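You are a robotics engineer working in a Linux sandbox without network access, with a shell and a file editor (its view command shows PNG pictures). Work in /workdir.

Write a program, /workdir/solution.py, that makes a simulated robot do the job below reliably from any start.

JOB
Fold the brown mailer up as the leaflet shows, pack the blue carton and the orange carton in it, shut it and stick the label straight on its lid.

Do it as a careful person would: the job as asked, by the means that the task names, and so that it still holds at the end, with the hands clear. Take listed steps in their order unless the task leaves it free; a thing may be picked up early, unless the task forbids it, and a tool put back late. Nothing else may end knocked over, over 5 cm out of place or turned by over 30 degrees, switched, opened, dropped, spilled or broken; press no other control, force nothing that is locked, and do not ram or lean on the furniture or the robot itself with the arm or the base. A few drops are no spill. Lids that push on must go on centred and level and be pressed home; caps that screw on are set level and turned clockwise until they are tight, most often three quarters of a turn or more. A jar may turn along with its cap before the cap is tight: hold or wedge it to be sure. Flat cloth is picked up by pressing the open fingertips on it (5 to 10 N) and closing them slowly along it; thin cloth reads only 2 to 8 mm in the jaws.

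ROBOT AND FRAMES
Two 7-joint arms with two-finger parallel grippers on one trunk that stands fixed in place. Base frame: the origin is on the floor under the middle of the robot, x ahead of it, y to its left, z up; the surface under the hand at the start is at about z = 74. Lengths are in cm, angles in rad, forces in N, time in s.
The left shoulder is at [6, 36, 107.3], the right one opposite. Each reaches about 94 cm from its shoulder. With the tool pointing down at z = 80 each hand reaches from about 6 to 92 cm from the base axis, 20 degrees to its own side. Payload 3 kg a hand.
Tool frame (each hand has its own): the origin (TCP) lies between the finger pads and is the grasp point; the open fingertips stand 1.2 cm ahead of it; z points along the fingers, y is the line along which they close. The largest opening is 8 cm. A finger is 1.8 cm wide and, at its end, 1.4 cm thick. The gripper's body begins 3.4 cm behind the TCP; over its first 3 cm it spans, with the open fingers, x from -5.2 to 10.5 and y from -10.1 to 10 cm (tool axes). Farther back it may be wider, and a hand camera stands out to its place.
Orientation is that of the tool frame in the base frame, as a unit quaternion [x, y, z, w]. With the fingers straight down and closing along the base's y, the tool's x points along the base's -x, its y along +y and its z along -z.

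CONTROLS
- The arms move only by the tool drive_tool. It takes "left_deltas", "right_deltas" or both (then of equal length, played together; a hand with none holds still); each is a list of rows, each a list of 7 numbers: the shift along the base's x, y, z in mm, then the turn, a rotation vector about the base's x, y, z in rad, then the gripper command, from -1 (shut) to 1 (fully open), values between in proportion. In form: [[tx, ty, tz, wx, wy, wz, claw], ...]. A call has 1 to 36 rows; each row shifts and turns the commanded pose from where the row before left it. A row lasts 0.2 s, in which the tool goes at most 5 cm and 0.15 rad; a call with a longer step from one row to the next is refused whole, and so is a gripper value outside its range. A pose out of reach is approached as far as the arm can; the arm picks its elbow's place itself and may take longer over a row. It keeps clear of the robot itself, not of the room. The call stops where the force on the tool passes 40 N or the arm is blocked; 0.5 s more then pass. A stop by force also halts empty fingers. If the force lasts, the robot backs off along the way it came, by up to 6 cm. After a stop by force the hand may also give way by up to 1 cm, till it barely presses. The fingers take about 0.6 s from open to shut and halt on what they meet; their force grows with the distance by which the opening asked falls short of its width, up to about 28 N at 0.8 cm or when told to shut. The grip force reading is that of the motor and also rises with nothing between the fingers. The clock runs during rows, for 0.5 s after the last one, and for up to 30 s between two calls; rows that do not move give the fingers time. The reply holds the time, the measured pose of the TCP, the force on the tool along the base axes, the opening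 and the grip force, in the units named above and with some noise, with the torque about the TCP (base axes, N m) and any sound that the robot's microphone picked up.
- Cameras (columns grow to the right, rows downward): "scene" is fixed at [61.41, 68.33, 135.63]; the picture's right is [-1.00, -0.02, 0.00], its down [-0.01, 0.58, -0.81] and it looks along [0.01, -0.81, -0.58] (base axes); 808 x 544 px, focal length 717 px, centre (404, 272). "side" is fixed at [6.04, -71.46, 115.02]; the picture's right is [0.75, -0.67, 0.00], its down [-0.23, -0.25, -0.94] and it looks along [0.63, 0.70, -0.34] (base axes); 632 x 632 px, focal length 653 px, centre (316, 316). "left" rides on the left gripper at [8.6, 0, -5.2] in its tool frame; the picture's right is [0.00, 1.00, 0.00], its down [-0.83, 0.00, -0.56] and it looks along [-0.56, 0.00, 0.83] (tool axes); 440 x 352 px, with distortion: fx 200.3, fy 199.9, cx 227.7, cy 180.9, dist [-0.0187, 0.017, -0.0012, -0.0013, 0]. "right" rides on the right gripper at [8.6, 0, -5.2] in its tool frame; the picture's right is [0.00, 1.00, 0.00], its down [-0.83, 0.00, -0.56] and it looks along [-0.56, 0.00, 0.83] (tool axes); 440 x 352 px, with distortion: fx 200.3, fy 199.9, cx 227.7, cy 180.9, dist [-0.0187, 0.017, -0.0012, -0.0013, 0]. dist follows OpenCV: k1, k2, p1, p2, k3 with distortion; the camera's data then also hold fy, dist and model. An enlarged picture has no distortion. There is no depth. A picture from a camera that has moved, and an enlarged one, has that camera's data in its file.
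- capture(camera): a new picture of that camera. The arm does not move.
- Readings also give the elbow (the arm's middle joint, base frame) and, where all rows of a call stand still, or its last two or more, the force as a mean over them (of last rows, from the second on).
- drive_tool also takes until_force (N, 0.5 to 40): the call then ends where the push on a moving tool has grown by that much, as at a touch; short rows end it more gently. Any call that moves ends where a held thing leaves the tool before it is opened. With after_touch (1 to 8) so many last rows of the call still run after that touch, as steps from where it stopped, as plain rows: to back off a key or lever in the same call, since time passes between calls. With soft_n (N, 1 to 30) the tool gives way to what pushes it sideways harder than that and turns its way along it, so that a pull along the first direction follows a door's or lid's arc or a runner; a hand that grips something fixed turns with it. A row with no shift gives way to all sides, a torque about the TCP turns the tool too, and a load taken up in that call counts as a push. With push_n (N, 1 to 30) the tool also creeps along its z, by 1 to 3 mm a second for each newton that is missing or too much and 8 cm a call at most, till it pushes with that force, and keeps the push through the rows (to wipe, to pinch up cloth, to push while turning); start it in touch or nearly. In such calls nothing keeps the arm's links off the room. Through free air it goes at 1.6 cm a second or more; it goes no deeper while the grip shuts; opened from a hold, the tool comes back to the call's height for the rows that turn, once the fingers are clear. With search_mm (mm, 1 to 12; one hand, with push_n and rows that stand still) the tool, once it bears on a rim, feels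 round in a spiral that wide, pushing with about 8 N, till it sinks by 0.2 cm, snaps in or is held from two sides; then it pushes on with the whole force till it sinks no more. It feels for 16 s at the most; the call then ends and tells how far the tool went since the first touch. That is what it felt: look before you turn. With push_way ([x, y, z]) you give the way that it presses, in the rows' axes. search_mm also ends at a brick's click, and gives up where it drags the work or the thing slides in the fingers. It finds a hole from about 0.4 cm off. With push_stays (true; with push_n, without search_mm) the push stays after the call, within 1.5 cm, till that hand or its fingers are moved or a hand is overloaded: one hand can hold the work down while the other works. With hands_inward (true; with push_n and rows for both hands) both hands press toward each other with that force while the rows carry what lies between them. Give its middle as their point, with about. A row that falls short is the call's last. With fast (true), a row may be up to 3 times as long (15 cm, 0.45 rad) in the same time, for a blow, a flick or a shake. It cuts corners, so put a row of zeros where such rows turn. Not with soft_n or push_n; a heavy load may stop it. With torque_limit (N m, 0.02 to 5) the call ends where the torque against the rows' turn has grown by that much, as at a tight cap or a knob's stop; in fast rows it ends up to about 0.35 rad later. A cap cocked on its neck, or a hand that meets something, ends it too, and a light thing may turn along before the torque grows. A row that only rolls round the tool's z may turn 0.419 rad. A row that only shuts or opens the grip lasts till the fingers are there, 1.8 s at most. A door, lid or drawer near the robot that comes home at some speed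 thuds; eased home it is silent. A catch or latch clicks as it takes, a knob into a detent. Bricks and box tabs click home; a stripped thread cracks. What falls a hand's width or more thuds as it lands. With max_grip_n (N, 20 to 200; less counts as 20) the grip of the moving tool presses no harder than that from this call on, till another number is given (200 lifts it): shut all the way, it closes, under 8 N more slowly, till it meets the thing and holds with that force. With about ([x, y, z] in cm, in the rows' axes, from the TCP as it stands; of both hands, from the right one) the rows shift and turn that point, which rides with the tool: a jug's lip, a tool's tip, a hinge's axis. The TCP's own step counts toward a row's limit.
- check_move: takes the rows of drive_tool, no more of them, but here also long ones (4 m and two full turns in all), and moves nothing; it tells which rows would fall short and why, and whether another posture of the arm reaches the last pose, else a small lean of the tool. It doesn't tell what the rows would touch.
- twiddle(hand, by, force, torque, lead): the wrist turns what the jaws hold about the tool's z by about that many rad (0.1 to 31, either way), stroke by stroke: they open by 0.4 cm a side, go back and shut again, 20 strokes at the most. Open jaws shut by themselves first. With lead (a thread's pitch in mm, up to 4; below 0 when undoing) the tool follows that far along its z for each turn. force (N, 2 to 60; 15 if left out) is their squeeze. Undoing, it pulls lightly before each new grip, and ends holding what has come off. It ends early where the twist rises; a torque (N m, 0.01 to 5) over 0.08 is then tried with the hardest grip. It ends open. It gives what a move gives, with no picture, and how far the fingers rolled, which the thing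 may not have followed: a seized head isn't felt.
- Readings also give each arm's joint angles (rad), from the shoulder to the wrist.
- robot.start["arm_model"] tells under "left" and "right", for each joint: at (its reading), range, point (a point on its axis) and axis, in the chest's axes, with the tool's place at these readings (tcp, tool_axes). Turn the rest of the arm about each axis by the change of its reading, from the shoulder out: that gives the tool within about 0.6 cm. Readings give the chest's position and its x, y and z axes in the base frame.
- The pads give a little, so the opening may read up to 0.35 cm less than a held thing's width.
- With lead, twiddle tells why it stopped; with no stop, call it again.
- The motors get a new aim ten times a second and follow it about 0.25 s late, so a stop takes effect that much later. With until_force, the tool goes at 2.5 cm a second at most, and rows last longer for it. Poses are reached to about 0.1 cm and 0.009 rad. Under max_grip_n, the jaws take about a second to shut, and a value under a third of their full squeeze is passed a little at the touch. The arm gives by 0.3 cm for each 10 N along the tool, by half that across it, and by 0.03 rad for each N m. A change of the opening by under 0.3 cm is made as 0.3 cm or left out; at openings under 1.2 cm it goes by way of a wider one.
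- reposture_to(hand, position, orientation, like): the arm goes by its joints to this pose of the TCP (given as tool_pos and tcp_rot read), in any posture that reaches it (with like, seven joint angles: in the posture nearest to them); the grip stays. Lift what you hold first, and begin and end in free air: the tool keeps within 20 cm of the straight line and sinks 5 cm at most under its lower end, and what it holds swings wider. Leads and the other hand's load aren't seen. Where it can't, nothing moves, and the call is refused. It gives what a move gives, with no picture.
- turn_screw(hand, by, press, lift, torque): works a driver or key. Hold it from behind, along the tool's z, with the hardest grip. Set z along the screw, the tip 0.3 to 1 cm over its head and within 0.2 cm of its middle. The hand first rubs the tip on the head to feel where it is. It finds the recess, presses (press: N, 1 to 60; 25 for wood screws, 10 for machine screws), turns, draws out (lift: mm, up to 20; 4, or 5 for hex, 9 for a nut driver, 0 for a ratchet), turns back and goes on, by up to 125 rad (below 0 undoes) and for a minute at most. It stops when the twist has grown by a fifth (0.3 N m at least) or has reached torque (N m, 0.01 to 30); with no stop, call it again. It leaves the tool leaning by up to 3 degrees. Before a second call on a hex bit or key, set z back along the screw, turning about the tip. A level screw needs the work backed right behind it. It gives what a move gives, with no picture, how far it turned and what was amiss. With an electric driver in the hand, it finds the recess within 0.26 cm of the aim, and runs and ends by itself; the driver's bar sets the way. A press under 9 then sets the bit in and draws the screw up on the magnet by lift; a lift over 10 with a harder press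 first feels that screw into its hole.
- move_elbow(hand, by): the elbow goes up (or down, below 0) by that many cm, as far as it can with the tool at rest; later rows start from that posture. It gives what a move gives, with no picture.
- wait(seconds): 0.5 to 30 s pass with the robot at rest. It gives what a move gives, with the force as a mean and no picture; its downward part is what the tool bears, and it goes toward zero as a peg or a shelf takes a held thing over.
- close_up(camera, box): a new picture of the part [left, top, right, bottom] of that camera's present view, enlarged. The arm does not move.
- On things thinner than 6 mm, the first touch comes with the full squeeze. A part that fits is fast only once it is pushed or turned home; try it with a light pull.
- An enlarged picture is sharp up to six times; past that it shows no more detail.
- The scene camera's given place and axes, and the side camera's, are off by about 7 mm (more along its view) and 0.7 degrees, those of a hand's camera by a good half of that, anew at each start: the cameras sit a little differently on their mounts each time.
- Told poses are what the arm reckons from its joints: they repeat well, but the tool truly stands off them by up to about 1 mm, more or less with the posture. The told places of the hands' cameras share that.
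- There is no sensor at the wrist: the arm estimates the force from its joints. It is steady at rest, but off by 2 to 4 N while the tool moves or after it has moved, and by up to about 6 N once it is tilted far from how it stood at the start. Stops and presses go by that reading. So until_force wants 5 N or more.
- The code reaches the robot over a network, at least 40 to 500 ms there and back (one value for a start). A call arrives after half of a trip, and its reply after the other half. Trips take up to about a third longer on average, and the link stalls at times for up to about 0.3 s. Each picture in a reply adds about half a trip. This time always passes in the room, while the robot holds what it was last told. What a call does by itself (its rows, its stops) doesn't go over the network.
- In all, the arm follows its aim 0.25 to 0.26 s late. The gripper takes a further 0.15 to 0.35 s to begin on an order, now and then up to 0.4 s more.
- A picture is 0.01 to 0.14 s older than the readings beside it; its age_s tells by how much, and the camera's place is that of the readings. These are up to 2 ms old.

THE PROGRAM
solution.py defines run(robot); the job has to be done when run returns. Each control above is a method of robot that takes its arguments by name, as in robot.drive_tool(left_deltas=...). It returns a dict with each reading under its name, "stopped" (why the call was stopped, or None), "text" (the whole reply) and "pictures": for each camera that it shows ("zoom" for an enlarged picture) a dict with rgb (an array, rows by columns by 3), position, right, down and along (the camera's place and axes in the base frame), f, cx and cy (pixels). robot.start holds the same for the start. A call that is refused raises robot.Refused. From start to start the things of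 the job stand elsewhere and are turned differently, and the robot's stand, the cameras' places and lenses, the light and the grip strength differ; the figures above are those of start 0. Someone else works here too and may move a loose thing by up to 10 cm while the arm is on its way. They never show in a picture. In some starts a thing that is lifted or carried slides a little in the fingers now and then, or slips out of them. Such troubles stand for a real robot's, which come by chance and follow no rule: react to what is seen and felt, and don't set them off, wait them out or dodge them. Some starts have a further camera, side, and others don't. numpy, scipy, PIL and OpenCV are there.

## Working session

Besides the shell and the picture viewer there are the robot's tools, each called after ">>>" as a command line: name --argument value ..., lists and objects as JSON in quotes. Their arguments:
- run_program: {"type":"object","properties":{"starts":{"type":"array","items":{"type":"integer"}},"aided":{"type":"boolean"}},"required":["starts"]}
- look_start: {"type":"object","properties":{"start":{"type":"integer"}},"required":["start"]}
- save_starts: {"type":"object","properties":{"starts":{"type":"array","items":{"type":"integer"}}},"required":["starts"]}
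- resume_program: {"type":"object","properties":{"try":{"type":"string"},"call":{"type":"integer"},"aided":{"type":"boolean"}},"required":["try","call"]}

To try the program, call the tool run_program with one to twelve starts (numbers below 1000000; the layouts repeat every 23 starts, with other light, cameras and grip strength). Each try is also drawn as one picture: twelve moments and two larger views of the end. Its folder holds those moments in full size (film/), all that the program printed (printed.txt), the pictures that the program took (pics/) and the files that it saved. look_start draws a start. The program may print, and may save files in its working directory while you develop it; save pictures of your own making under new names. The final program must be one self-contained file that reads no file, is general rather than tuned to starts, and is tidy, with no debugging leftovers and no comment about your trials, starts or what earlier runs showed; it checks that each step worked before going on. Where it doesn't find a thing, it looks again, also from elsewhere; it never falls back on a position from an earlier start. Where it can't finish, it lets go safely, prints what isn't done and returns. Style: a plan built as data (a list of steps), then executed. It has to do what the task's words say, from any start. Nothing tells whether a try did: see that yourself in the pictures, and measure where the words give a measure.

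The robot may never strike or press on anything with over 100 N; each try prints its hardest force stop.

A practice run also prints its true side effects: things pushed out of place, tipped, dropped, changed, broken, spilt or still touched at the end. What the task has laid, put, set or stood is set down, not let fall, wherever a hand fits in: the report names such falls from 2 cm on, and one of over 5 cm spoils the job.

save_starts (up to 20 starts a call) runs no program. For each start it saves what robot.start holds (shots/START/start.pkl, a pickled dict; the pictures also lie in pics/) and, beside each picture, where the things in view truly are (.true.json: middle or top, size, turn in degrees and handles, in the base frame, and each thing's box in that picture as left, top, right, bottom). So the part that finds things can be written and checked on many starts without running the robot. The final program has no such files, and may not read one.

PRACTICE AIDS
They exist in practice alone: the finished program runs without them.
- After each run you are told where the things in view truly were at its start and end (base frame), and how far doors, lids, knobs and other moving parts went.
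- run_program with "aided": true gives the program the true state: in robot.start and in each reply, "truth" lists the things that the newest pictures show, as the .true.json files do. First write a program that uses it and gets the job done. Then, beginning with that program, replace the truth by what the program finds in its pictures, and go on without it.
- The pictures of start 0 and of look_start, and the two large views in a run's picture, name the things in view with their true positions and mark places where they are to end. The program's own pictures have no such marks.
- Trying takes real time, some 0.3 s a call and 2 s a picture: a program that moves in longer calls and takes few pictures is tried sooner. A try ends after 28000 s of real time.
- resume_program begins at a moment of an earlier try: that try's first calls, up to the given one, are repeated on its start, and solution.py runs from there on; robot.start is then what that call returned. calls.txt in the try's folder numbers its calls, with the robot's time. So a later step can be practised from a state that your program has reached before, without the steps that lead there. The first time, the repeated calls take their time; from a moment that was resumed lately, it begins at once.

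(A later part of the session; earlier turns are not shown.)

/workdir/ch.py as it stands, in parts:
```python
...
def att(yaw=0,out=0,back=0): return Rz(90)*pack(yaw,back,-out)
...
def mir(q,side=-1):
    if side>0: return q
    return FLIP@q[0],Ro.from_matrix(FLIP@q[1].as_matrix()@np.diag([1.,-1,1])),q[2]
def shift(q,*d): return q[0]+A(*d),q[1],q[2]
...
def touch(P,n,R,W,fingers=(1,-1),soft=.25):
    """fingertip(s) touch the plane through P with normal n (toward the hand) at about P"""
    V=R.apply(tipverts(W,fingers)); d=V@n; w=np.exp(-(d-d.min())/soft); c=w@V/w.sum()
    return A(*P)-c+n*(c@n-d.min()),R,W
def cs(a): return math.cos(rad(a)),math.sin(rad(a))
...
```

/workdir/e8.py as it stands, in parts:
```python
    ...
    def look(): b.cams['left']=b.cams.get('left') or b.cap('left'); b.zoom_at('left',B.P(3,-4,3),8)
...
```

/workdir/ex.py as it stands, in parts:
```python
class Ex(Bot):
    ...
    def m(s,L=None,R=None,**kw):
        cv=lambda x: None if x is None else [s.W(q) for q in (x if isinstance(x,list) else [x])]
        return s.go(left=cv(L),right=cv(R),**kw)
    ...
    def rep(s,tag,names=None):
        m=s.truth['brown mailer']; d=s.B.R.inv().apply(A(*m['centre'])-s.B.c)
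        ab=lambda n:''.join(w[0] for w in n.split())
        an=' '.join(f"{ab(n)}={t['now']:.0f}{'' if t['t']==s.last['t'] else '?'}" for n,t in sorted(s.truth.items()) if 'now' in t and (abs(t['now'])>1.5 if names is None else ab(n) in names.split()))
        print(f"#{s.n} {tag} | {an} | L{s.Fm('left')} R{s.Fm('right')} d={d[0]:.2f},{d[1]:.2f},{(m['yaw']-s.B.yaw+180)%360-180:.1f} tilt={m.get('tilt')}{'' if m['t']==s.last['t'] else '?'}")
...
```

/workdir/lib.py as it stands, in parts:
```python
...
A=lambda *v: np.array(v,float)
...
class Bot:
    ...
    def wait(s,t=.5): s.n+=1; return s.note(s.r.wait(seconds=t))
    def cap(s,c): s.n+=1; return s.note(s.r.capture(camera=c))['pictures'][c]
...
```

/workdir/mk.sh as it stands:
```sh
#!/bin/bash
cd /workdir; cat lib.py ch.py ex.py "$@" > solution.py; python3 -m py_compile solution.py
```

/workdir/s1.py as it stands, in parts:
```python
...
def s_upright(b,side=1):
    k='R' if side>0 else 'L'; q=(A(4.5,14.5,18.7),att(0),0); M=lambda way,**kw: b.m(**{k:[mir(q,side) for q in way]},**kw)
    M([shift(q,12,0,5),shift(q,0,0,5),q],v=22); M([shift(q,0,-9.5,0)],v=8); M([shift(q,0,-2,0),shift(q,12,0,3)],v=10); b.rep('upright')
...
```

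```bash
cd /workdir; cat lib.py ch.py ex.py s1.py e20.py
```

```text
import numpy as np, time, pickle, math
from scipy.spatial.transform import Rotation as Ro, Slerp
np.set_printoptions(precision=2, suppress=True, linewidth=200)
A=lambda *v: np.array(v,float)
def unit(v): v=np.asarray(v,float); return v/np.linalg.norm(v)
def frame(z,y):
    z=unit(z); y=np.asarray(y,float); y=unit(y-z*(y@z)); return Ro.from_matrix(np.column_stack([np.cross(y,z),y,z]))
def framex(z,x):
    z=unit(z); x=np.asarray(x,float); x=unit(x-z*(x@z)); return Ro.from_matrix(np.column_stack([x,np.cross(z,x),z]))
DOWN=Ro.from_quat([0,1,0,0])
rad=np.radians
def Rz(d): return Ro.from_rotvec([0,0,rad(d)])
def Rx(d): return Ro.from_rotvec([rad(d),0,0])
def Ry(d): return Ro.from_rotvec([0,rad(d),0])
def pack(yaw,lx=0,ly=0):
    """hand turned by yaw, its wrist leaning toward base (lx,ly) by that many degrees"""
    return Ro.from_rotvec(rad(A(-ly,lx,0)))*Rz(yaw)*DOWN
def unpack(h,R,c=None):
    up=-R.apply([0,0,1]); t=math.degrees(math.atan2(math.hypot(up[0],up[1]),up[2])); l=up[:2]/max(1e-12,math.hypot(up[0],up[1]))*t
    x=-(Ro.from_rotvec(rad(A(l[1],-l[0],0)))*R).apply([1,0,0]); c=(-65 if h=='left' else 65) if c is None else c
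    return A((math.degrees(math.atan2(x[1],x[0]))-c+180)%360+c-180,*l)
class Bot:
    def __init__(s,robot):
        s.r=robot; s.last=robot.start; s.truth={}; s.note(robot.start)
        s.cmd={h:s.pose(h) for h in('left','right')}
        s.g={h:s.last[h+'_grip_width'] for h in('left','right')}
        s.yaw={h:(math.degrees(s.last[h+'_joint angles'][6])-30)*(1 if h=='left' else -1) for h in s.g}
        s.n=0; s.cams=dict(robot.start['pictures'])
    def note(s,r):
        if 'left_tool_pos' in r: s.last=r
        for l in r.get('text','').split('\n'):
            if any(w in l for w in('sound','click','thud','heard','crack')): print('   SOUND',l,[k for k in r if not k.startswith(('left','right','chest'))])
        for t in r.get('truth',[]) or []: s.truth[t['name'].replace('brown mailer ','')]=dict(t,t=s.last['t'])
        return r
    def pose(s,h): return np.array(s.last[h+'_tool_pos']),Ro.from_quat(s.last[h+'_tcp_rot'])
    def F(s,h): return np.array(s.last.get(h+'_mean force',s.last[h+'_ft_force']))
    def sync(s,h): s.cmd[h]=s.pose(h)
    def go(s,left=None,right=None,v=20,w=.7,hold=0,quiet=False,**kw):
        ways={h:(x if isinstance(x,list) else [x]) for h,x in(('left',left),('right',right)) if x is not None}
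        m=max(len(x) for x in ways.values())
        for h in ways:
            p,R=s.cmd[h]; g=s.g[h]; L=[(p,R,g)]
            for e in ways[h]:
                e=tuple(e)+(None,)*(3-len(e))
                p=p if e[0] is None else np.array(e[0],float); R=R if e[1] is None else e[1]; g=g if e[2] is None else e[2]
                L.append((p,R,g))
            ways[h]=L+[L[-1]]*(m+1-len(L))
        path={h:[ways[h][0]] for h in ways}
        for i in range(m):
            seg={h:(ways[h][i],ways[h][i+1],unpack(h,ways[h][i][1],s.yaw[h]),unpack(h,ways[h][i+1][1],s.yaw[h] if (ways[h][i+1][1]*ways[h][i][1].inv()).magnitude()<.8 else None)) for h in ways}
            for h in seg: s.yaw[h]=seg[h][3][0]
            n=max(max(1,math.ceil(max(np.linalg.norm(b[0]-a[0])/(v*.2),rad(max(np.linalg.norm(tb-ta),np.degrees((b[1]*a[1].inv()).magnitude())))/(w*.2))-1e-6)) for a,b,ta,tb in seg.values())
            for h,(a,b,ta,tb) in seg.items():
                for k in range(1,n+1): path[h].append((a[0]+(b[0]-a[0])*k/n,pack(*(ta+(tb-ta)*k/n)),b[2]))
        for h in path: path[h]+=[path[h][-1]]*hold
        N=len(path[h])-1
        for i in range(0,N,36):
            rows={}
            for h in path:
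                P=path[h][i:i+37]
                rows[h+'_deltas']=[[*map(float,(b[0]-a[0])*10),*map(float,(b[1]*a[1].inv()).as_rotvec()),float(np.clip(b[2]/4-1,-1,1))] for a,b in zip(P,P[1:])]
                s.cmd[h]=P[-1][:2]; s.g[h]=P[-1][2]
            r=s.note(s.r.drive_tool(**rows,**kw)); s.n+=1
            short=[l for l in r['text'].split('\n') if 'out of reach' in l]
            if r['stopped'] or short:
                if short or not quiet: print('  STOP',r['t'],r['stopped'],short)
                for h in ways: s.sync(h)
                if short: raise SystemExit
                break
        return r
    def one(s,h,way,**kw): return s.go(**{h:way},**kw)
    def wait(s,t=.5): s.n+=1; return s.note(s.r.wait(seconds=t))
    def cap(s,c): s.n+=1; return s.note(s.r.capture(camera=c))['pictures'][c]
    def zoom(s,c,box): s.n+=1; return s.note(s.r.close_up(camera=c,box=[int(x) for x in box]))['pictures']['zoom']
    def zoom_at(s,c,P,half):
        if c not in s.cams: s.cams[c]=s.cap(c)
        cam=s.cams[c]
        d=np.array(P)-cam['position']; z=d@cam['along']
        u=cam['cx']+cam['f']*(d@cam['right'])/z; v=cam['cy']+cam['f']*(d@cam['down'])/z; k=cam['f']*half/z
        H,W=cam['rgb'].shape[:2]; ky=k*H/W
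        return s.zoom(c,[max(0,u-k),max(0,v-ky),min(W,u+k),min(H,v+ky)])
    def st(s,tag='',hands=('left','right')):
        print(f"#{s.n} t={s.last['t']} {tag}",*[f"{h[0].upper()} p{s.pose(h)[0]} e{s.pose(h)[0]-s.cmd[h][0]} F{s.F(h)} w{s.last[h+'_grip_width']}" for h in hands])
    def tr(s,tag=''):
        m=s.truth.get('brown mailer',{})
        ab=lambda n:''.join(w[0] for w in n.split())
        print('    T',tag,m.get('centre'),m.get('yaw'),m.get('tilt'),' '.join(f"{ab(n)}={t['now']:.0f}{'' if t['t']==s.last['t'] else '?'}" for n,t in sorted(s.truth.items()) if 'now' in t))
class Box:
    def __init__(s,c,yaw): s.c=A(c[0],c[1],74.0); s.yaw=yaw; s.R=Rz(yaw)
    def P(s,*p): return s.c+s.R.apply(np.array(p[0] if len(p)==1 else p,float))
    def V(s,*p): return s.R.apply(np.array(p[0] if len(p)==1 else p,float))
def truebox(b):
    m=b.truth['brown mailer']; return Box(m['centre'],m['yaw'])
def at(P,R,tool): return np.array(P)-R.apply(np.array(tool,float))
def chk(b,**ways):
    kw={}
    for h,way in ways.items():
        p,R=b.cmd[h]; rows=[]
        for e in way:
            q,Q=e[:2]; rows.append([*map(float,(np.array(q)-p)*10),*map(float,(Q*R.inv()).as_rotvec()),1]); p,R=np.array(q),Q
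        kw[h+'_deltas']=rows
    b.n+=1
    return b.r.check_move(**kw)['text']
def pincer(a,d,r,phimax=27):
    """fold plane (u inward, z up); returns TCP(u,z), lean, opening"""
    s,c=math.sin(rad(a)),math.cos(rad(a))
    n=A(-s,-c)
    K=A(-r*c,.15+r*s)+.15*n
    T=A(d,.3)
    for i in range(6):
        rel=K-T; D=np.linalg.norm(rel)
        phi=min(rad(phimax),math.atan2(rel[1],-rel[0])-math.asin(min(1,1.8/D)))
        eh=A(math.sin(phi),math.cos(phi)); ew=A(-math.cos(phi),math.sin(phi))
        T=A(d,.3+1.35*max(0,math.sin(phi)))
    W=max((.15-(T+h*eh-A(0,.15))@n)/(ew@n) for h in(0,1.8)) if ew@n>.3 else (K-T)@ew
    return T+ew*W/2+eh*1.2,np.degrees(phi),W
# ---- choreography in the mailer frame, written for the right hand (side=+1); pose=(tcp,rot,opening)
X,Y,Z=np.eye(3)
def att(yaw=0,out=0,back=0): return Rz(90)*pack(yaw,back,-out)
def put(P,R,W,tool=(0,0,0)): return A(*P)-R.apply(A(*tool)),R,W
FLIP=np.diag([-1.,1,1])
def mir(q,side=-1):
    if side>0: return q
    return FLIP@q[0],Ro.from_matrix(FLIP@q[1].as_matrix()@np.diag([1.,-1,1])),q[2]
def shift(q,*d): return q[0]+A(*d),q[1],q[2]
def tipverts(W,fingers): return np.array([(x*k,s*(W/2+y),z) for s in fingers for k in(1,-1) for y in(0,1.35) for x,z in((.9,-.6),(.9,1.2))])
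def touch(P,n,R,W,fingers=(1,-1),soft=.25):
    """fingertip(s) touch the plane through P with normal n (toward the hand) at about P"""
    V=R.apply(tipverts(W,fingers)); d=V@n; w=np.exp(-(d-d.min())/soft); c=w@V/w.sum()
    return A(*P)-c+n*(c@n-d.min()),R,W
def cs(a): return math.cos(rad(a)),math.sin(rad(a))
ip=np.interp
def hold(x,y,R,W=8,press=.55,fingers=(1,-1)): return touch((x,y,.3-press),Z,R,W,fingers)
def front(a):
    c,s=cs(a); e=A(0,-c,s); n=A(0,-s,-c); lean=ip(a,[0,40,110],[25,25,35]); R=att(0,0,-lean)
    if a<90-lean: return put(A(3,-5.42,.15)+5.28*e+.15*n,R,0,(-.9,0,1.2-ip(a,[0,60],[2.2,1.5])))
    return touch(A(3,-5.42,.15)+ip(a,[65,110],[4.05,3.9])*e+.15*n,n,R,0)
def lean_on(P,n,R,W,V,soft=.25):
    V=R.apply(V); d=V@n; w=np.exp(-(d-d.min())/soft); c=w@V/w.sum()
    return A(*P)-c+n*(c@n-d.min()),R,W
def pinch(x,a,W,lift=0):
    """grip on the front wall standing at a degrees"""
    c,s=cs(a); return A(x,-5.42-4*c,.15+4*s+lift),att(90,0,a-90),W
ROD=att(-90,68,0); RODV=np.array([(x,y,z) for x in(.9,-.9) for y in(1.35,-1.35) for z in(1.2,-.4)])
def rod(a):
    c,s=cs(a); n=A(0,s,-c); p,R,W=lean_on(A(0,5.42,.15)+11.9*A(0,c,s)+.15*n,n,ROD,0,RODV); p[0]=11.6-ip(a,[60,100],[0,.6]); return p,R,W
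def turned(q,Q,about): return A(*about)+Q.apply(q[0]-A(*about)),Q*q[1],q[2]
TIP=np.array([(x,y,z) for x in(.9,-.9) for y in(1.35,-1.35) for z in(1.2,-.2)])
def earwall(f,rest): return ip(f,[0,25,75,105,150],[rest,90,88,rest+2,rest])
OUTER=1 if att(0).apply(Y)[0]>0 else -1
def tipof(k,W): return np.array([(x,k*(W/2+y),z) for x in(.9,-.9) for y in(0,1.35) for z in(1.2,-.4)])
def ear(f,t,rest):
    """a finger sweeps the ear (t=-1 front, +1 back) to f degrees"""
    cw,sw=cs(earwall(f,rest)); e=A(0,t*cw,sw); inw=A(0,-t*sw,cw); c,s=cs(f); d=c*X+s*inw; n=s*X-c*inw
    if t<0: R=att(0,17,-3); z=ip(f,[30,105,150],[1.7,2.6,2.2]); W=0; V=TIP
    else: R=att(ip(f,[0,25,55,85,145],[62,50,33,23,13]),ip(f,[0,25,55,100],[29,24,15,10]),-ip(f,[0,25,100,145],[13,19,16,18])); z=2.2; W=8; V=tipof(OUTER,W)
    p,R,W=lean_on(A(8.55,t*5.42,.15)+(z+.7)*e+3.6*d+.15*n,n,R,W,V,.6); p[2]=z-R.apply(V)[:,2].min()-.15
    return p,R,W

INNER=-OUTER
def dirx(a): c,s=cs(a); return A(c,0,s)
def padof(k,W): return np.array([(x,k*(W/2+y),z) for x in(.9,-.9) for y in(0,.7) for z in(1.2,-.6)])
def flap(tau):
    """point of the second top crease when the inner wall points at tau degrees"""
    al=min(tau,90); return A(8.87,0,.15)+5.2*dirx(al)+.76*dirx((al+tau)/2)
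def lift(tau,y=-.6):
    R=att(0,ip(tau,[0,65,110,180],[42,22,18,20]),0); n=dirx(tau-90); W=ip(tau,[30,90],[4.5,2.2])
    return lean_on(flap(tau)+ip(tau,[0,90,130,180],[3.7,3.8,3.6,3.1])*dirx(tau)+.15*n+y*Y,n,R,W,padof(OUTER,W),.3)
def roll(tau,y=-.4):
    R=att(0,ip(tau,[80,120,190,250],[22,14,12,0]),0); n=dirx(tau-90); W=3.; C=flap(tau)+ip(tau,[220,260],[3.7,3.05])*dirx(tau)+.15*n+y*Y
    for i in range(5):
        p,R,W=lean_on(C,n,R,W,tipof(INNER,W),.4)
        gap=(p+R.apply(padof(OUTER,W)))[:,0].min()-ip(tau,[185,220],[9.8,9.1]); W=max(W-gap,4.6 if tau<190 else 1.1)
    return lean_on(C,n,R,W,tipof(INNER,W),.4)
def grip(x,out,W,a=88): c,s=cs(a); return A(x,-5.42-4*c,.15+4*s),Rx(90-a)*att(90,out,0),W
class Ex(Bot):
    """experiment helper: poses in the mailer frame"""
    def fix(s): s.B=truebox(s); return s.B
    def W(s,q): return (None if q[0] is None else s.B.P(q[0]),None if q[1] is None else s.B.R*q[1],q[2])
    def m(s,L=None,R=None,**kw):
        cv=lambda x: None if x is None else [s.W(q) for q in (x if isinstance(x,list) else [x])]
        return s.go(left=cv(L),right=cv(R),**kw)
    def here(s,h):
        p,R=s.cmd[h]; return s.B.R.inv().apply(p-s.B.c),s.B.R.inv()*R,s.g[h]
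    def loc(s,h): return s.B.R.inv().apply(s.pose(h)[0]-s.B.c)
    def Fm(s,h): return s.B.R.inv().apply(s.F(h)).round(1)
    def a(s,n):
        for k,t in s.truth.items():
            if 'now' in t and ''.join(w[0] for w in k.split())==n: return t['now']
    def rep(s,tag,names=None):
        m=s.truth['brown mailer']; d=s.B.R.inv().apply(A(*m['centre'])-s.B.c)
        ab=lambda n:''.join(w[0] for w in n.split())
        an=' '.join(f"{ab(n)}={t['now']:.0f}{'' if t['t']==s.last['t'] else '?'}" for n,t in sorted(s.truth.items()) if 'now' in t and (abs(t['now'])>1.5 if names is None else ab(n) in names.split()))
        print(f"#{s.n} {tag} | {an} | L{s.Fm('left')} R{s.Fm('right')} d={d[0]:.2f},{d[1]:.2f},{(m['yaw']-s.B.yaw+180)%360-180:.1f} tilt={m.get('tilt')}{'' if m['t']==s.last['t'] else '?'}")
    def see(s,c='side',P=(0,0,4),half=16): return s.zoom_at(c,s.B.P(*P),half)
    def press(s,h,n=15,way=(0,0,-1),rows=6):
        r=s.note(s.r.drive_tool(**{h+'_deltas':[[0,0,0,0,0,0,s.g[h]/4-1]]*rows},push_n=n,push_way=list(way),push_stays=True)); s.n+=1; s.sync(h); return r
    def off(s,h,*d):
        s.m(**{h[0].upper():shift(s.here(h),*(d or (0,0,2.5)))},v=10,hold=1); s.sync(h)
    def land(s,h,H,n=16,frm=.6):
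        k=h[0].upper(); s.m(**{k:shift(H,0,0,frm)},v=8); r=s.m(**{k:shift(H,0,0,-.6)},v=1,until_force=6,quiet=True); z=s.loc(h)[2]-H[0][2]
        r=s.press(h,n,rows=5); print(f'   land dz={z:.2f}',s.Fm(h),r['stopped']); return r
    def up(s,h,z): p,R,W=s.here(h); return A(p[0],p[1],z),R,W
    def post(s,h,q):
        p,R,W=s.W(q); k=1 if h=='right' else -1; az=math.atan2(p[1]+36*k,p[0]-6); yaw=unpack(h,R)[0]
        like=[k*az,.2,0,1.95,0,1.0,k*(az-rad(yaw))]; t=s.last['t']
        r=s.note(s.r.reposture_to(hand=h,position=list(map(float,p)),orientation=list(map(float,R.as_quat())),like=like)); s.n+=1; s.sync(h); s.yaw[h]=yaw
        print(f"   post {r['t']-t:.1f}s",A(*like),A(*r[h+'_joint angles']),r[h+'_elbow'],r['stopped'])
def s_front(b):
    b.fix(); H=mir(hold(1.5,1.5,att(180,0,26),press=0)); q=front(-12)
    b.m(L=[(shift(H,-6,0,14)[0],None,8),shift(H,-6,0,14),shift(H,0,0,3)],R=[shift(q,0,-6,14),shift(q,0,-6,14),shift(q,0,-4,0)],v=25,w=.74)
    b.land('left',H,20)
    b.m(R=[q]+[front(x) for x in np.linspace(0,140,15)],v=8); b.rep('front')
    b.press('right',16,rows=36); b.rep('pressed')
    b.off('right',0,-1,3); b.m(R=shift(front(80),0,-3,6),v=12); b.off('left'); b.rep('free')
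def s_back(b):
    b.fix(); g=mir(pinch(3,85,3)); r0=rod(26)
    b.m(L=[b.up('left',11),shift(g,0,0,7),shift(g,0,0,7),g],R=[(A(18,-12,14),None,0),(A(24,17,14),att(0),0),shift(r0,7,0,4),shift(r0,6,0,0)],v=20)
    b.m(L=(None,None,0),hold=1); g=g[:2]+(0,)
    b.m(L=[turned(g,Ry(-a),(-20,0,0)) for a in(6,12,17)],v=8,hold=2); b.rep('roll'); b.see(P=(3,8,4),half=22)
    b.m(R=r0,v=8)
    b.m(L=turned(g,Rx(13),(0,-5.42,-.2)),v=5,hold=1); b.m(L=(None,None,3),hold=2); b.rep('let go')
    H=hold(0,-.8,att(0,0,-8),press=0)
    b.m(L=[shift(b.up('left',10),0,-1.5,0),shift(H,0,0,9),shift(H,0,0,2.5)],v=15); b.rep('above'); b.see(P=(3,8,4),half=22)
    b.land('left',H,frm=2); b.rep('held')
    b.m(R=[rod(a) for a in np.linspace(26,92,9)],v=10,hold=10); b.rep('up'); b.see(P=(3,8,8),half=22)
    b.m(R=[rod(a) for a in np.linspace(92,42,6)],v=10); b.rep('rest')
    H=mir(hold(16.5,0,att(90,20,0),press=0))
    b.off('left'); b.m(L=[b.up('left',10),shift(H,0,0,8),shift(H,0,0,2)],v=15); b.land('left',H); b.rep('held')
    b.m(R=[rod(a) for a in np.linspace(42,141,12)],v=10); b.wait(8); b.rep('over'); b.see(P=(3,0,8),half=22)
    b.m(R=[rod(a) for a in np.linspace(141,68,8)],v=12); b.m(R=shift(b.here('right'),8,0,3),hold=2); b.rep('rest')
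def s_bear(b,side=1,look=lambda:0):
    h='right' if side>0 else 'left'; k=h[0].upper(); b.fix()
    M=lambda way,**kw: b.m(**{k:[mir(q,side) for q in way]},**kw)
    q=ear(0,1,78)
    M([(A(24,10,17),att(0,10,0),8),shift(q,5,0,9),shift(q,5,0,0)],v=22); M([shift(q,2.5,0,0),shift(q,0,.7,0)],v=8)
    M([ear(f,1,78) for f in np.linspace(0,150,12)],v=6); b.wait(5); look(); b.rep('over')
    q=ear(78,1,78); M([ear(f,1,78) for f in np.linspace(150,78,5)]+[shift(q,0,-.5,2),shift(q,1,-1.5,7)],v=12); b.rep('rest')
def s_fear(b,side=1,look=lambda:0,go=True):
    h='right' if side>0 else 'left'; k=h[0].upper(); b.fix()
    M=lambda way,**kw: b.m(**{k:[mir(q,side) for q in way]},**kw)
    q=ear(-25,-1,84)
    M([shift(q,0,-1,8),shift(q,0,-1,0),q] if go else [q],v=20)
    for f0,f1 in((-25,70),(70,85),(85,100),(100,145)): M([ear(f,-1,84) for f in np.linspace(f0,f1,2+(f1-f0)//12)],v=7); b.rep(f1)
    b.wait(5); look(); b.rep('over')
    q=ear(70,-1,84); M([ear(f,-1,84) for f in np.linspace(145,70,5)]+[shift(q,0,0,8)],v=12); b.rep('rest')
def s_upright(b,side=1):
    k='R' if side>0 else 'L'; q=(A(4.5,14.5,18.7),att(0),0); M=lambda way,**kw: b.m(**{k:[mir(q,side) for q in way]},**kw)
    M([shift(q,12,0,5),shift(q,0,0,5),q],v=22); M([shift(q,0,-9.5,0)],v=8); M([shift(q,0,-2,0),shift(q,12,0,3)],v=10); b.rep('upright')
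def s_side(b,side=1,look=lambda:0,upright=True):
    h,o=('right','left')[::side]; k,j=h[0].upper(),o[0].upper(); b.fix()
    M=lambda way=None,hw=None,**kw: b.m(**{k:way and [mir(q,side) for q in way],j:hw and [mir(q,-side) for q in hw]},**kw)
    piv=20 if upright else 9; rho=14
    T=lambda q,a: turned(q,Ry(-a),(-piv,0,0)); TH=lambda q,a: turned(q,Ry(a),(piv,0,0))
    g=grip(6,24,3); q=T(lift(0),rho)
    M(None,[shift(g,2,0,9),shift(g,0,0,5),g],v=20)
    M(hw=[(g[0],g[1],0)],hold=1); g=g[:2]+(0,); b.rep('pinched')
    if upright: s_upright(b,side)
    M([shift(q,4,0,6),shift(q,4,0,-.5)],v=20)
    M(hw=[TH(g,a) for a in np.linspace(0,rho,4)[1:]],v=8,hold=2); b.rep('rolled')
    M([shift(q,0,0,-.5),q],v=8)
    S=np.linspace(0,1,8)[1:]; M([T(lift(55*s),rho*(1-s)) for s in S],[TH(g,rho*(1-s)) for s in S],v=6); b.rep('flat')
    M([lift(t) for t in np.linspace(55,190,13)],v=7); b.wait(2); look(); b.rep('190')
    q=lift(100); M([lift(t) for t in np.linspace(190,100,6)]+[shift(q,2,0,3.5)],v=12); look(); b.rep('rest')
    q=roll(80); M([shift(q,4,0,4),shift(q,4,0,-1.2),shift(q,-2,0,-.5)]+[roll(t) for t in np.linspace(115,150,4)],v=12); b.rep('150')
    for t0,t1 in((150,200),(200,240),(240,262)):
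        M([roll(t) for t in np.linspace(t0,t1,7)],v=5); b.rep(t1); print('    ',b.last[h+'_grip_width'],b.last[h+'_grasp_force'])
    q=roll(270); M([(A(8.5,q[0][1],3.1),q[1],.7)],v=3,hold=2); b.rep('shut'); print(b.last[h+'_grasp_force'])
    r=b.press(h,28,rows=12); b.rep('pressed'); print(b.loc(h))
    b.off(h,0,0,.7); M([(b.here(h)[0]*A(side,1,1),q[1],7)],hold=3); M([(A(8.5,q[0][1],10),q[1],7)]); look(); b.rep('done')
def run(robot):
    b=Ex(robot); b.cap('side'); b.fix()
    b.off('left',-6,0,5); b.post('left',mir((A(22,0,20),att(0,20),4.5))); b.m(R=b.up('right',14))
    s_side(b,-1,lambda:b.zoom_at('side',b.B.P(-8,0,5),14),False)
    b.m(R=(None,None,3),hold=3); b.off('right',3,0,10); b.m(L=mir((A(22,0,20),att(0,20),4.5))); b.see(); b.rep('end')
```

```bash
cd /workdir; ls runs/053_start2 runs/053_start2/pics; cat mon.py; cat geom.py; cat t1.py; python3 mon.py 053_start2 1 999 3 600
```

```text
runs/053_start2:
calls.txt
film
film.png
pics
printed.txt
solution.py

runs/053_start2/pics:
161_side.json
161_side.png
175_side.json
175_side.png
176_zoom.json
176_zoom.png
178_zoom.json
178_zoom.png
189_zoom.json
189_zoom.png
194_zoom.json
194_zoom.png
import sys,glob
from PIL import Image,ImageDraw
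# mon.py run [from] [to] [cols] [width] [filter]
d=sorted(glob.glob(f'runs/{int(sys.argv[1]):03d}_*'))[0]
a=[int(x) for x in sys.argv[2:6]]+[0,9999,4,420][len(sys.argv[2:6]):]
flt=sys.argv[6] if len(sys.argv)>6 else ''
fs=[f for f in sorted(glob.glob(d+'/pics/*.png'),key=lambda f:int(f.split('/')[-1].split('_')[0])) if max(1,a[0])<=int(f.split('/')[-1].split('_')[0])<=a[1] and flt in f]
W=a[3]; ims=[]
for f in fs:
    im=Image.open(f).convert('RGB'); im=im.resize((W,int(W*im.height/im.width)),Image.LANCZOS); ImageDraw.Draw(im).text((3,3),f.split('/')[-1][:-4],fill=(255,0,255)); ims.append(im)
H=max(i.height for i in ims); C=a[2]
M=Image.new('RGB',(W*min(C,len(ims)),H*((len(ims)+C-1)//C)))
for i,im in enumerate(ims): M.paste(im,((i%C)*W,(i//C)*H))
M.save('v/a.png'); print(M.size,len(ims))
"""offline clearance model, mailer frame"""
import numpy as np, cv2
from scipy.spatial import ConvexHull
from scipy.spatial.transform import Rotation as Ro
from PIL import Image
class Cv:
    def __init__(s,name,V):
        s.name=name; s.V=np.array(V,float); H=ConvexHull(s.V); s.eq=np.unique(H.equations.round(5),axis=0); s.tri=H.simplices
        E=set()
        for i,t in enumerate(H.simplices):
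            for k in range(3):
                if np.abs(H.equations[i]-H.equations[H.neighbors[i][k]]).max()>1e-4: E.add(tuple(sorted((t[(k+1)%3],t[(k+2)%3]))))
        s.E=sorted(E); s.S=np.vstack([np.linspace(s.V[a],s.V[b],2+int(np.linalg.norm(s.V[a]-s.V[b])/.25)) for a,b in s.E])
    def moved(s,R,t,name=None):
        o=object.__new__(Cv); o.name=name or s.name; o.V=s.V@R.T+t; o.S=s.S@R.T+t; n=s.eq[:,:3]@R.T; o.eq=np.c_[n,s.eq[:,3]-n@t]; o.E=s.E; o.tri=s.tri; return o
def dist(a,b):
    g=np.maximum(a.V.min(0)-b.V.max(0),b.V.min(0)-a.V.max(0)).max()
    if g>3: return g
    return max(g,min((a.S@b.eq[:,:3].T+b.eq[:,3]).max(1).min(),(b.S@a.eq[:,:3].T+a.eq[:,3]).max(1).min()))
def bx(name,x,y,h): return Cv(name,[(a,b,-c) for a in x for b in y for c in h])
FING=[Cv('tip',[(x*s,y,z) for s in(1,-1) for y in(0,1.35) for x,z in((.9,-.6),(.9,1.2))]),
      Cv('shin',[(x*s,y,-h) for s in(1,-1) for x,y,h in((.9,.7,.6),(.9,1.45,.6),(1,1.65,2.35),(1,2.5,2.35))]),bx('root',(-1.05,1.05),(1.05,2.5),(2.35,3.5))]
c34,s34=.83,.56
REST=[Cv('body',[(x*s,y*t,-h) for s in(1,-1) for t in(1,-1) for x,y,h in((1.3,9.8,3.4),(2,10.2,4),(2.9,10.3,9),(2.9,9.8,11))]),
      Cv('cam',[(9.5+a*c34+b*s34,y,-6.6+a*s34-b*c34) for a in(-1.35,1.35) for b in(-1.35,1.35) for y in(-1.4,1.4)]),
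      Cv('arm',[(x,y,-h+d) for x,h in((2.5,11),(9,7)) for y in(-.5,.5) for d in(-.5,.5)]),
      bx('blk',(-5.3,-2.9),(-1.5,1.5),(4.6,8.4)),
      Cv('wrist',[(4.6*np.cos(a),4.6*np.sin(a),-h) for a in np.arange(12)*np.pi/6 for h in(11,29)])]
def hand(tag,p,R,W):
    R=R.as_matrix(); out=[c.moved(R,p,tag+c.name) for c in REST]
    for s,n in((1,'+'),(-1,'-')):
        Q=R@np.diag([s,s,1.]); out+=[c.moved(Q,p+Q@[0,W/2,0],tag+c.name+n) for c in FING]
    return out
def slab(name,pts): return Cv(name,[(x,y,z) for x,y in pts for z in(0,.3)])
def rect(x0,x1,y0,y1): return [(x0,y0),(x1,y0),(x1,y1),(x0,y1)]
P={} # name: parent, hinge point, axis, solid
def add(n,par,h,ax,pts): P[n]=(par,np.array([*h,.15]),np.array([*ax,0.]),slab(n,pts))
add('base',None,(0,0),(1,0),rect(-8.8,8.8,-5.4,5.4)); add('fw','base',(0,-5.42),(-1,0),rect(-8.55,8.55,-10.7,-5.45)); add('bw','base',(0,5.42),(1,0),rect(-8.55,8.55,5.45,10.7))
add('l','bw',(0,10.7),(1,0),rect(-7.75,7.75,10.75,21.15)); add('tf','l',(0,21.15),(1,0),[(s*x,y) for s in(1,-1) for x,y in((7.25,21.2),(7.25,23.6),(6.6,25.2),(4.95,25.9))])
for s,n in((1,'r'),(-1,'l')):
    for t,m in((-1,'f'),(1,'b')): add(n+m+'e',m+'w',(s*8.55,0),(0,-s),[(s*x,t*y) for x,y in((8.6,5.7),(13.15,5.7),(13.55,6.1),(13.55,8.9),(11,10.4),(8.6,10.5))])
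    add(n+'ow','base',(s*8.87,0),(0,-s),rect(s*8.9,s*14.05,-5.55,5.55)); add(n+'wt',n+'ow',(s*14.07,0),(0,-s),rect(s*14.1,s*14.8,-5.2,5.2))
    add(n+'iw',n+'wt',(s*14.83,0),(0,-s),[(s*x,t*y) for t in(1,-1) for x,y in((14.85,5.2),(20,4.85),(20.3,3.8))])
    add(n+'lw','l',(s*7.75,0),(0,-s),[(s*x,y) for x,y in((7.8,20.6),(12,19.1),(12,15.6),(11.3,14.2),(10.3,12.8),(9,11.6),(7.8,11))])
def frames(ang):
    T={}
    for n,(par,h,ax,c) in P.items():
        r=Ro.from_rotvec(ax*np.radians(ang.get(n,0))).as_matrix(); R,t=T.get(par,(np.eye(3),np.zeros(3))); T[n]=(R@r,t+R@(h-r@h))
    return T
def box(ang): return [P[n][3].moved(*T) for n,T in frames(ang).items()]
def clear(ang,L=None,R=None,edge=-99,lim=.7,skip=()):
    B=box(ang); Hs=[hand(t,*q) for t,q in(('L',L),('R',R)) if q is not None]; out=[]
    T=bx('table',(-45,45),(edge if edge>-50 else -45,50),(0,3))
    for H in Hs:
        for a in H: out+=[(dist(a,b),a.name,b.name) for b in B+[T]]
    if len(Hs)==2: out+=[(dist(a,b),a.name,b.name) for a in Hs[0] for b in Hs[1]]
    return ' '.join(f'{a}/{b}={d:.2f}' for d,a,b in sorted(out) if d<lim and not any(k in a+'/'+b for k in skip))
def draw(ang,L=None,R=None,views=((0,0),(90,0),(0,90),(35,30)),S=9,c=(0,2,9),size=400):
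    C=[(b,(200,150,90)) for b in box(ang)]
    for t,q,col in(('L',L,(120,150,255)),('R',R,(255,130,130))):
        if q is not None: C+=[(b,col) for b in hand(t,*q)]
    ims=[]
    for az,el in views:
        M=(Ro.from_euler('x',el,degrees=True)*Ro.from_euler('z',-az,degrees=True)).as_matrix(); im=np.full((size,size,3),255,np.uint8)
        f=lambda V:np.c_[size/2+((V-c)@M.T)[:,0]*S,size/2-((V-c)@M.T)[:,2]*S].astype(np.int32)
        for b,col in C:
            o=im.copy(); U=f(b.V); cv2.fillConvexPoly(o,cv2.convexHull(U),col); im=cv2.addWeighted(im,.75,o,.25,0)
            for i,j in b.E: cv2.line(im,tuple(map(int,U[i])),tuple(map(int,U[j])),tuple(int(x*.6) for x in col),1)
        ims.append(im)
    return np.hstack(ims)
def save(ims): Image.fromarray(np.vstack(ims)).save('/workdir/v/a.png')
exec(open('lib.py').read()); exec(open('ch.py').read()); from geom import clear,draw,save
L=mir(grip(6,24,.3)); sk=('Ltip+/fw','Ltip-/fw','Lshin+/','Lshin-/fw','Lroot+/','Lroot-/fw'); B=dict(fw=88,bw=80,rlw=11,rfe=90,rbe=88,lfe=90,lbe=88); ims=[]
def ang(t): al=min(t,90); return dict(B,row=al,rwt=(t-al)/2,riw=(t-al)/2)
for t in (20,45,70,90,120,150,170,190): print(t,lift(t)[0],clear(ang(t),L,lift(t),-8,skip=sk,lim=.9))
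for rest in(dict(B,row=45,rwt=22,riw=22),dict(B,row=54,rwt=32,riw=32)):
  for q in (lift(100),shift(lift(100),2,0,3.5),shift(roll(80),2,0,4),shift(roll(80),2,0,-1),shift(roll(80),-2,0,-.5)): print(q[0],clear(rest,L,q,-8,skip=sk,lim=.9))
for t in (115,150,180,200,220,240,262): print(t,roll(t)[0],round(roll(t)[2],2),clear(ang(t),L,roll(t),-8,skip=sk,lim=.7))Traceback (most recent call last):
  File "/workdir/mon.py", line 4, in <module>
    d=sorted(glob.glob(f'runs/{int(sys.argv[1]):03d}_*'))[0]
                               ~~~^^^^^^^^^^^^^
ValueError: invalid literal for int() with base 10: '053_start2'
```

View /workdir/v/a.png

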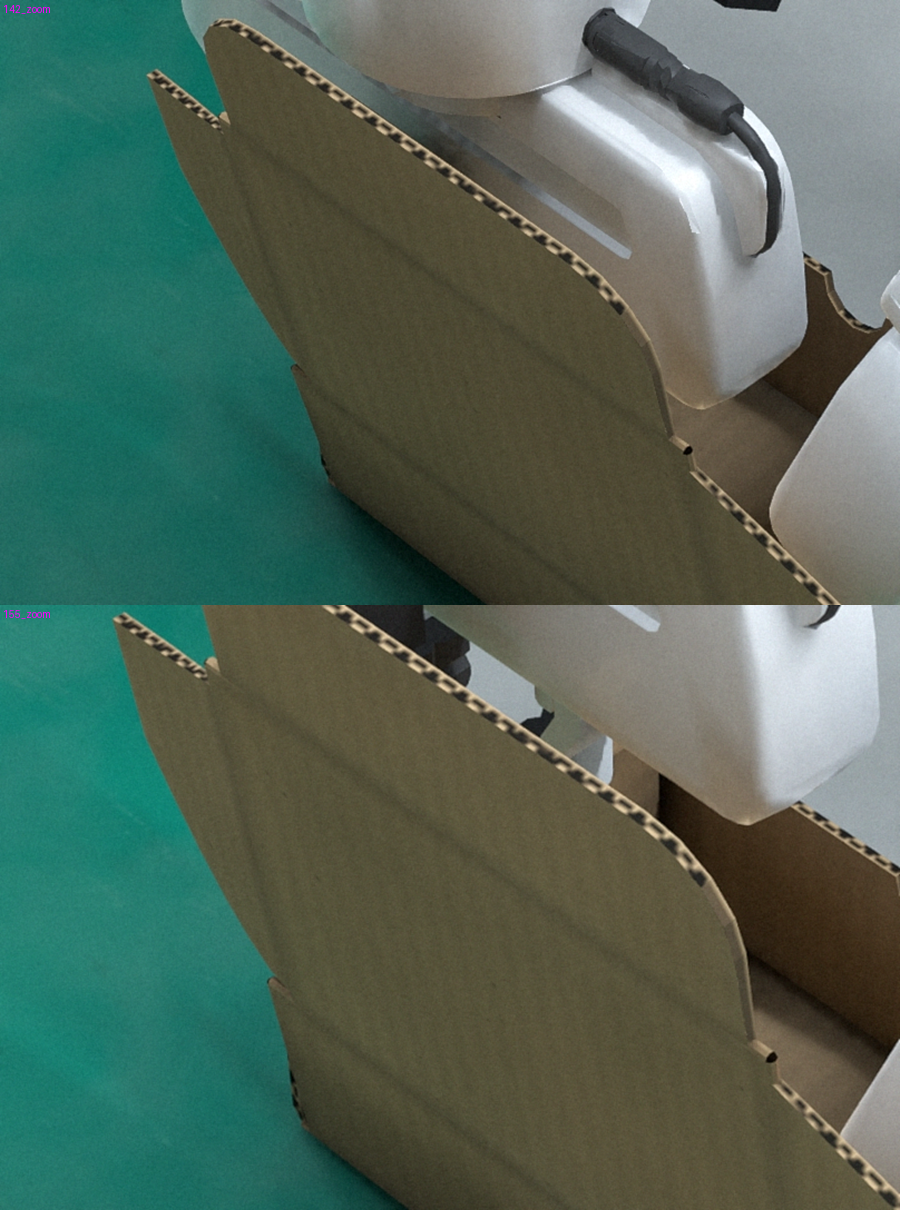

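```bash
cd /workdir; python3 mon.py 53 1 999 3 520
```

```text
(1560, 1040) 6
```

View /workdir/v/a.png

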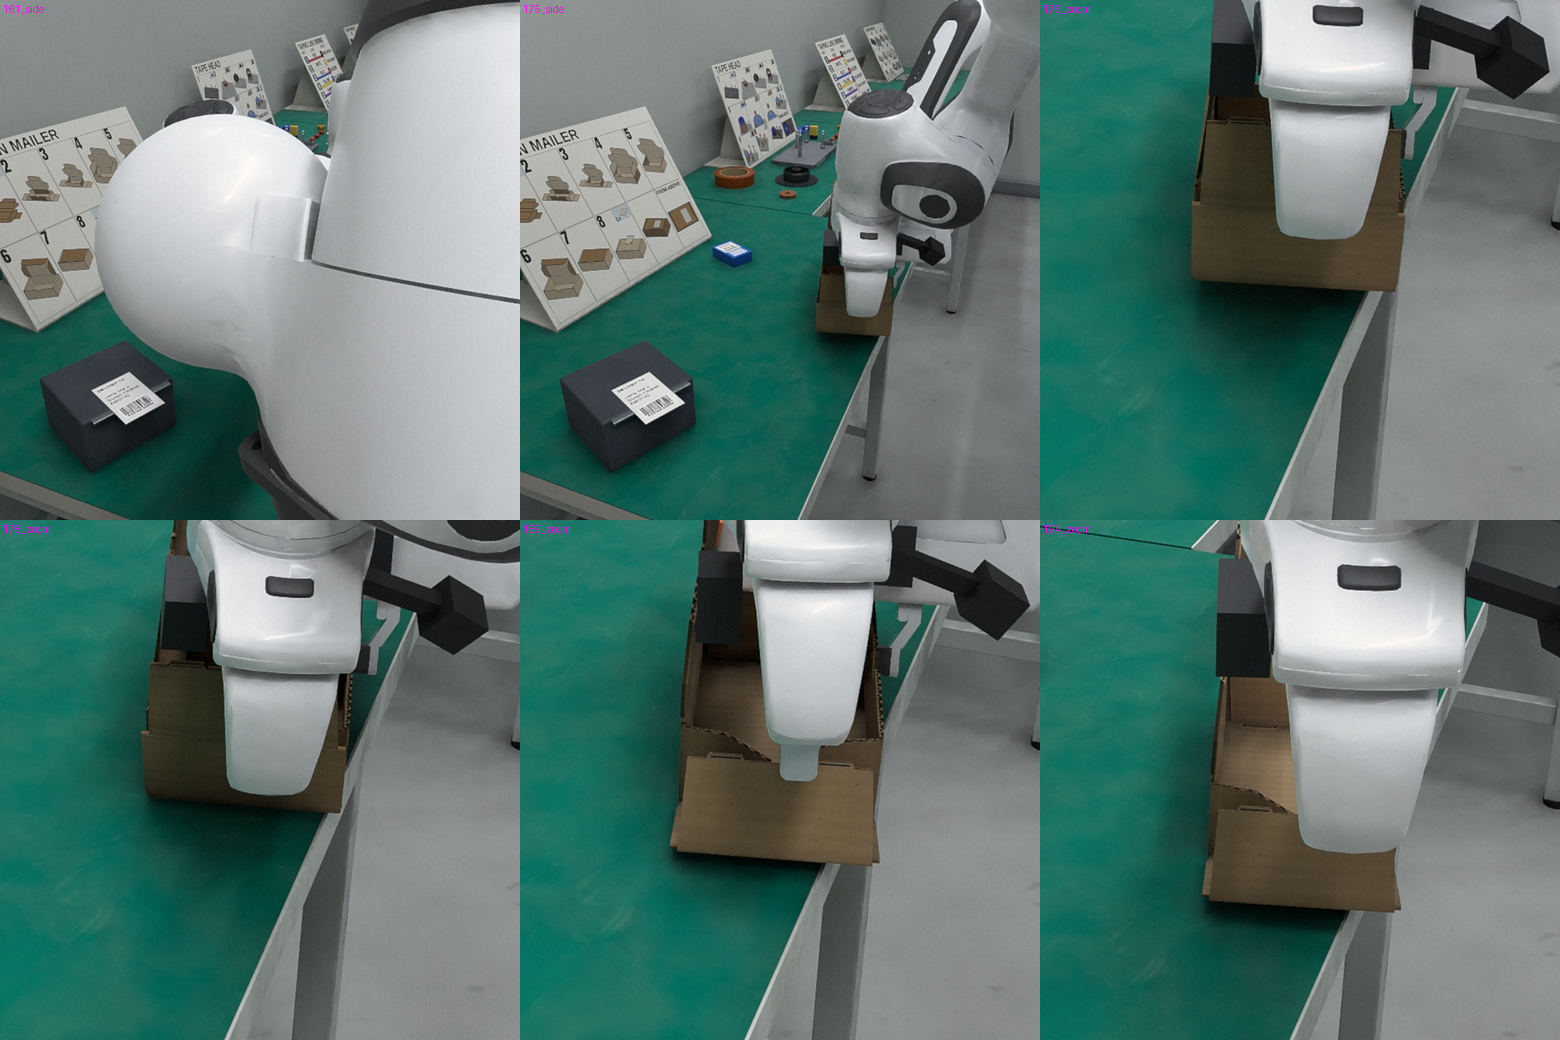

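```bash
cd /workdir
python3 - <<'E'
s=open('lib.py').read()
s=s.replace("if short: raise SystemExit","if short or (not quiet and s.strict):\n                    s.rep('abort'); s.cap('side'); s.cap('scene'); raise SystemExit")
s=s.replace("class Bot:\n","class Bot:\n    strict=True\n")
open('lib.py','w').write(s)
s=open('s1.py').read()
s=s.replace("    if upright: s_upright(b,side)\n","    if upright: s_upright(b,side)\n    else: s_lidback(b,side); look()\n")
s+='''def s_lidback(b,side=1,amax=38):
    k='R' if side>0 else 'L'; M=lambda way,**kw: b.m(**{k:[mir(q,side) for q in way]},**kw)
    def P(a): c,s=cs(a); return touch(A(5,5.42,5.43)+9.3*A(0,s,c)+.15*A(0,-c,s),A(0,-c,s),att(0,8,-22),0)
    M([shift(P(-20),10,0,4),P(-20)],v=20); M([P(a) for a in np.linspace(-20,amax,6)],v=8); b.wait(2); b.rep('lid back')
    M([P(a) for a in np.linspace(amax,-15,4)]+[shift(P(-15),12,0,2)],v=14); b.rep('lid rest')
'''
open('s1.py','w').write(s)
E
./mk.sh s1.py e20.py; grep -n "^122\|^121\|^123" runs/052_start2/calls.txt | cut -c1-200
```

```text
121:121 295.3 s drive_tool
122:122 297.1 s drive_tool
123:123 297.5 s capture
```

>>> resume_program --try "052_start2" --call 122 --aided true

```text
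start 2: the program ran to its end; ended at 315 s after 9 calls; force stops 0; side effects: pk mailer front is still touched; picture: runs/054_start2/film.png
truly, at the start (base frame, cm): brown mailer middle [58.9, -1.4, 74.1], turned -84.0 degrees; blue carton middle [77.7, -18.1, 75.1], turned 65.0 degrees; brown mailer inside top [59.3, -1.3, 74.3], turned -84.0 degrees; orange carton middle [58.6, -36.2, 75.1], turned 85.0 degrees; label middle [63.8, 31.1, 81.5], turned -115.0 degrees; brown mailer right front ear middle [52.2, -13.0, 74.1], turned to -0.0 degrees (shut 90.0, open 0.0); brown mailer right inner wall middle [60.7, -18.7, 74.1], turned to 0.0 degrees (shut 90.0, open 0.0); brown mailer right wall top middle [60.4, -15.8, 74.1], turned to 0.0 degrees (shut 90.0, open 0.0); brown mailer right outer wall middle [60.1, -12.8, 74.1], turned to -0.0 degrees (shut 90.0, open 0.0); label feeder middle [67.9, 29.1, 77.7], turned -115.0 degrees; brown mailer front wall middle [50.9, -2.2, 74.1], turned to 0.0 degrees (shut 90.0, open 0.0); brown mailer right back ear middle [67.9, -11.3, 74.1], turned to 0.0 degrees (shut 90.0, open 0.0); brown mailer left inner wall middle [57.0, 15.9, 74.1], turned to 0.0 degrees (shut 90.0, open 0.0); brown mailer back wall middle [66.9, -0.5, 74.1], turned to -0.0 degrees (shut 90.0, open 0.0); brown mailer left wall top middle [57.3, 13.0, 74.1], turned to 0.0 degrees (shut 90.0, open 0.0); brown mailer left back ear middle [65.6, 10.3, 74.1], turned to 0.0 degrees (shut 90.0, open 0.0)
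truly, at the end (base frame, cm): brown mailer middle [48.8, -4.8, 74.2], turned -73.0 degrees; blue carton middle [77.7, -18.1, 75.1], turned 65.0 degrees; brown mailer inside top [49.2, -4.7, 74.3], turned -73.0 degrees; orange carton middle [58.6, -36.2, 75.1], turned 85.0 degrees; label middle [63.8, 31.1, 81.5], turned -115.0 degrees; brown mailer front wall middle [43.6, -6.4, 76.8], turned to 88.6 degrees (shut 90.0, open 0.0); brown mailer right inner wall middle [51.2, -12.6, 77.0], turned to 99.7 degrees (shut 90.0, open 0.0); brown mailer right wall top middle [51.3, -12.9, 79.5], turned to 79.4 degrees (shut 90.0, open 0.0); brown mailer left lid wing middle [50.6, 5.9, 84.8], turned to 1.3 degrees (shut 90.0, open 0.0); brown mailer right outer wall middle [51.4, -13.2, 76.8], turned to 89.6 degrees (shut 90.0, open 0.0); brown mailer tuck flap middle [52.9, -3.5, 92.2], turned to -1.4 degrees (shut 90.0, open 0.0); brown mailer lid middle [53.5, -3.3, 84.7], turned to 5.5 degrees (shut 90.0, open 0.0); brown mailer back wall middle [54.0, -3.2, 76.9], turned to 89.7 degrees (shut 90.0, open 0.0); brown mailer right lid wing middle [56.1, -12.6, 84.8], turned to 6.8 degrees (shut 90.0, open 0.0); brown mailer left back ear middle [49.2, 4.4, 76.7], turned to 85.2 degrees (shut 90.0, open 0.0); brown mailer left front ear middle [43.3, 2.7, 76.7], turned to 84.3 degrees (shut 90.0, open 0.0)
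truly, parts that move: brown mailer right front ear turns from 90 (shut) to 0 (open) degrees: -0 at the start, -0 to 89.5 on the way, 89.5 at the end; brown mailer right inner wall turns from 90 (shut) to 0 (open) degrees: 0 at the start, 0 to 99.7 on the way, 99.7 at the end; brown mailer right wall top turns from 90 (shut) to 0 (open) degrees: 0 at the start, 0 to 79.6 on the way, 79.4 at the end; brown mailer right outer wall turns from 90 (shut) to 0 (open) degrees: -0 at the start, -0 to 89.6 on the way, 89.6 at the end; brown mailer front wall turns from 90 (shut) to 0 (open) degrees: 0 at the start, 0 to 88.6 on the way, 88.6 at the end; brown mailer right back ear turns from 90 (shut) to 0 (open) degrees: 0 at the start, 0 to 0 on the way, 0 at the end; brown mailer left inner wall turns from 90 (shut) to 0 (open) degrees: 0 at the start, 0 to 0 on the way, 0 at the end; brown mailer back wall turns from 90 (shut) to 0 (open) degrees: -0 at the start, -0 to 89.7 on the way, 89.7 at the end
   post 4.1s [0.42 0.2  0.   1.95 0.   1.   0.52] [ 0.07 -0.13  0.31  2.63  0.68  0.58 -0.08] [9.5, 33.2, 139.62] None
#6 pinched | bw=90 fw=88 lbe=85 lfe=84 l=6 rfe=90 riw=100 rlw=7 row=90 rwt=79 | L[-0.2  0.5 -0.6] R[-0.5  0.2  0.4] d=0.04,-0.22,0.0 tilt=0
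  STOP 313.8 None ['left hand out of reach, approached as far as the arm can: row 6 (row 6: the arm would meet the other arm; short by 1.6 cm and 0.0 rad)']
#7 abort | bw=90 fw=89 lbe=85 lfe=84? l=6 rfe=90 riw=100 rlw=7 row=90 rwt=79 | L[0.5 0.3 2.1] R[-0.3 -0.3 -0.2] d=0.04,-0.22,0.0 tilt=0
```

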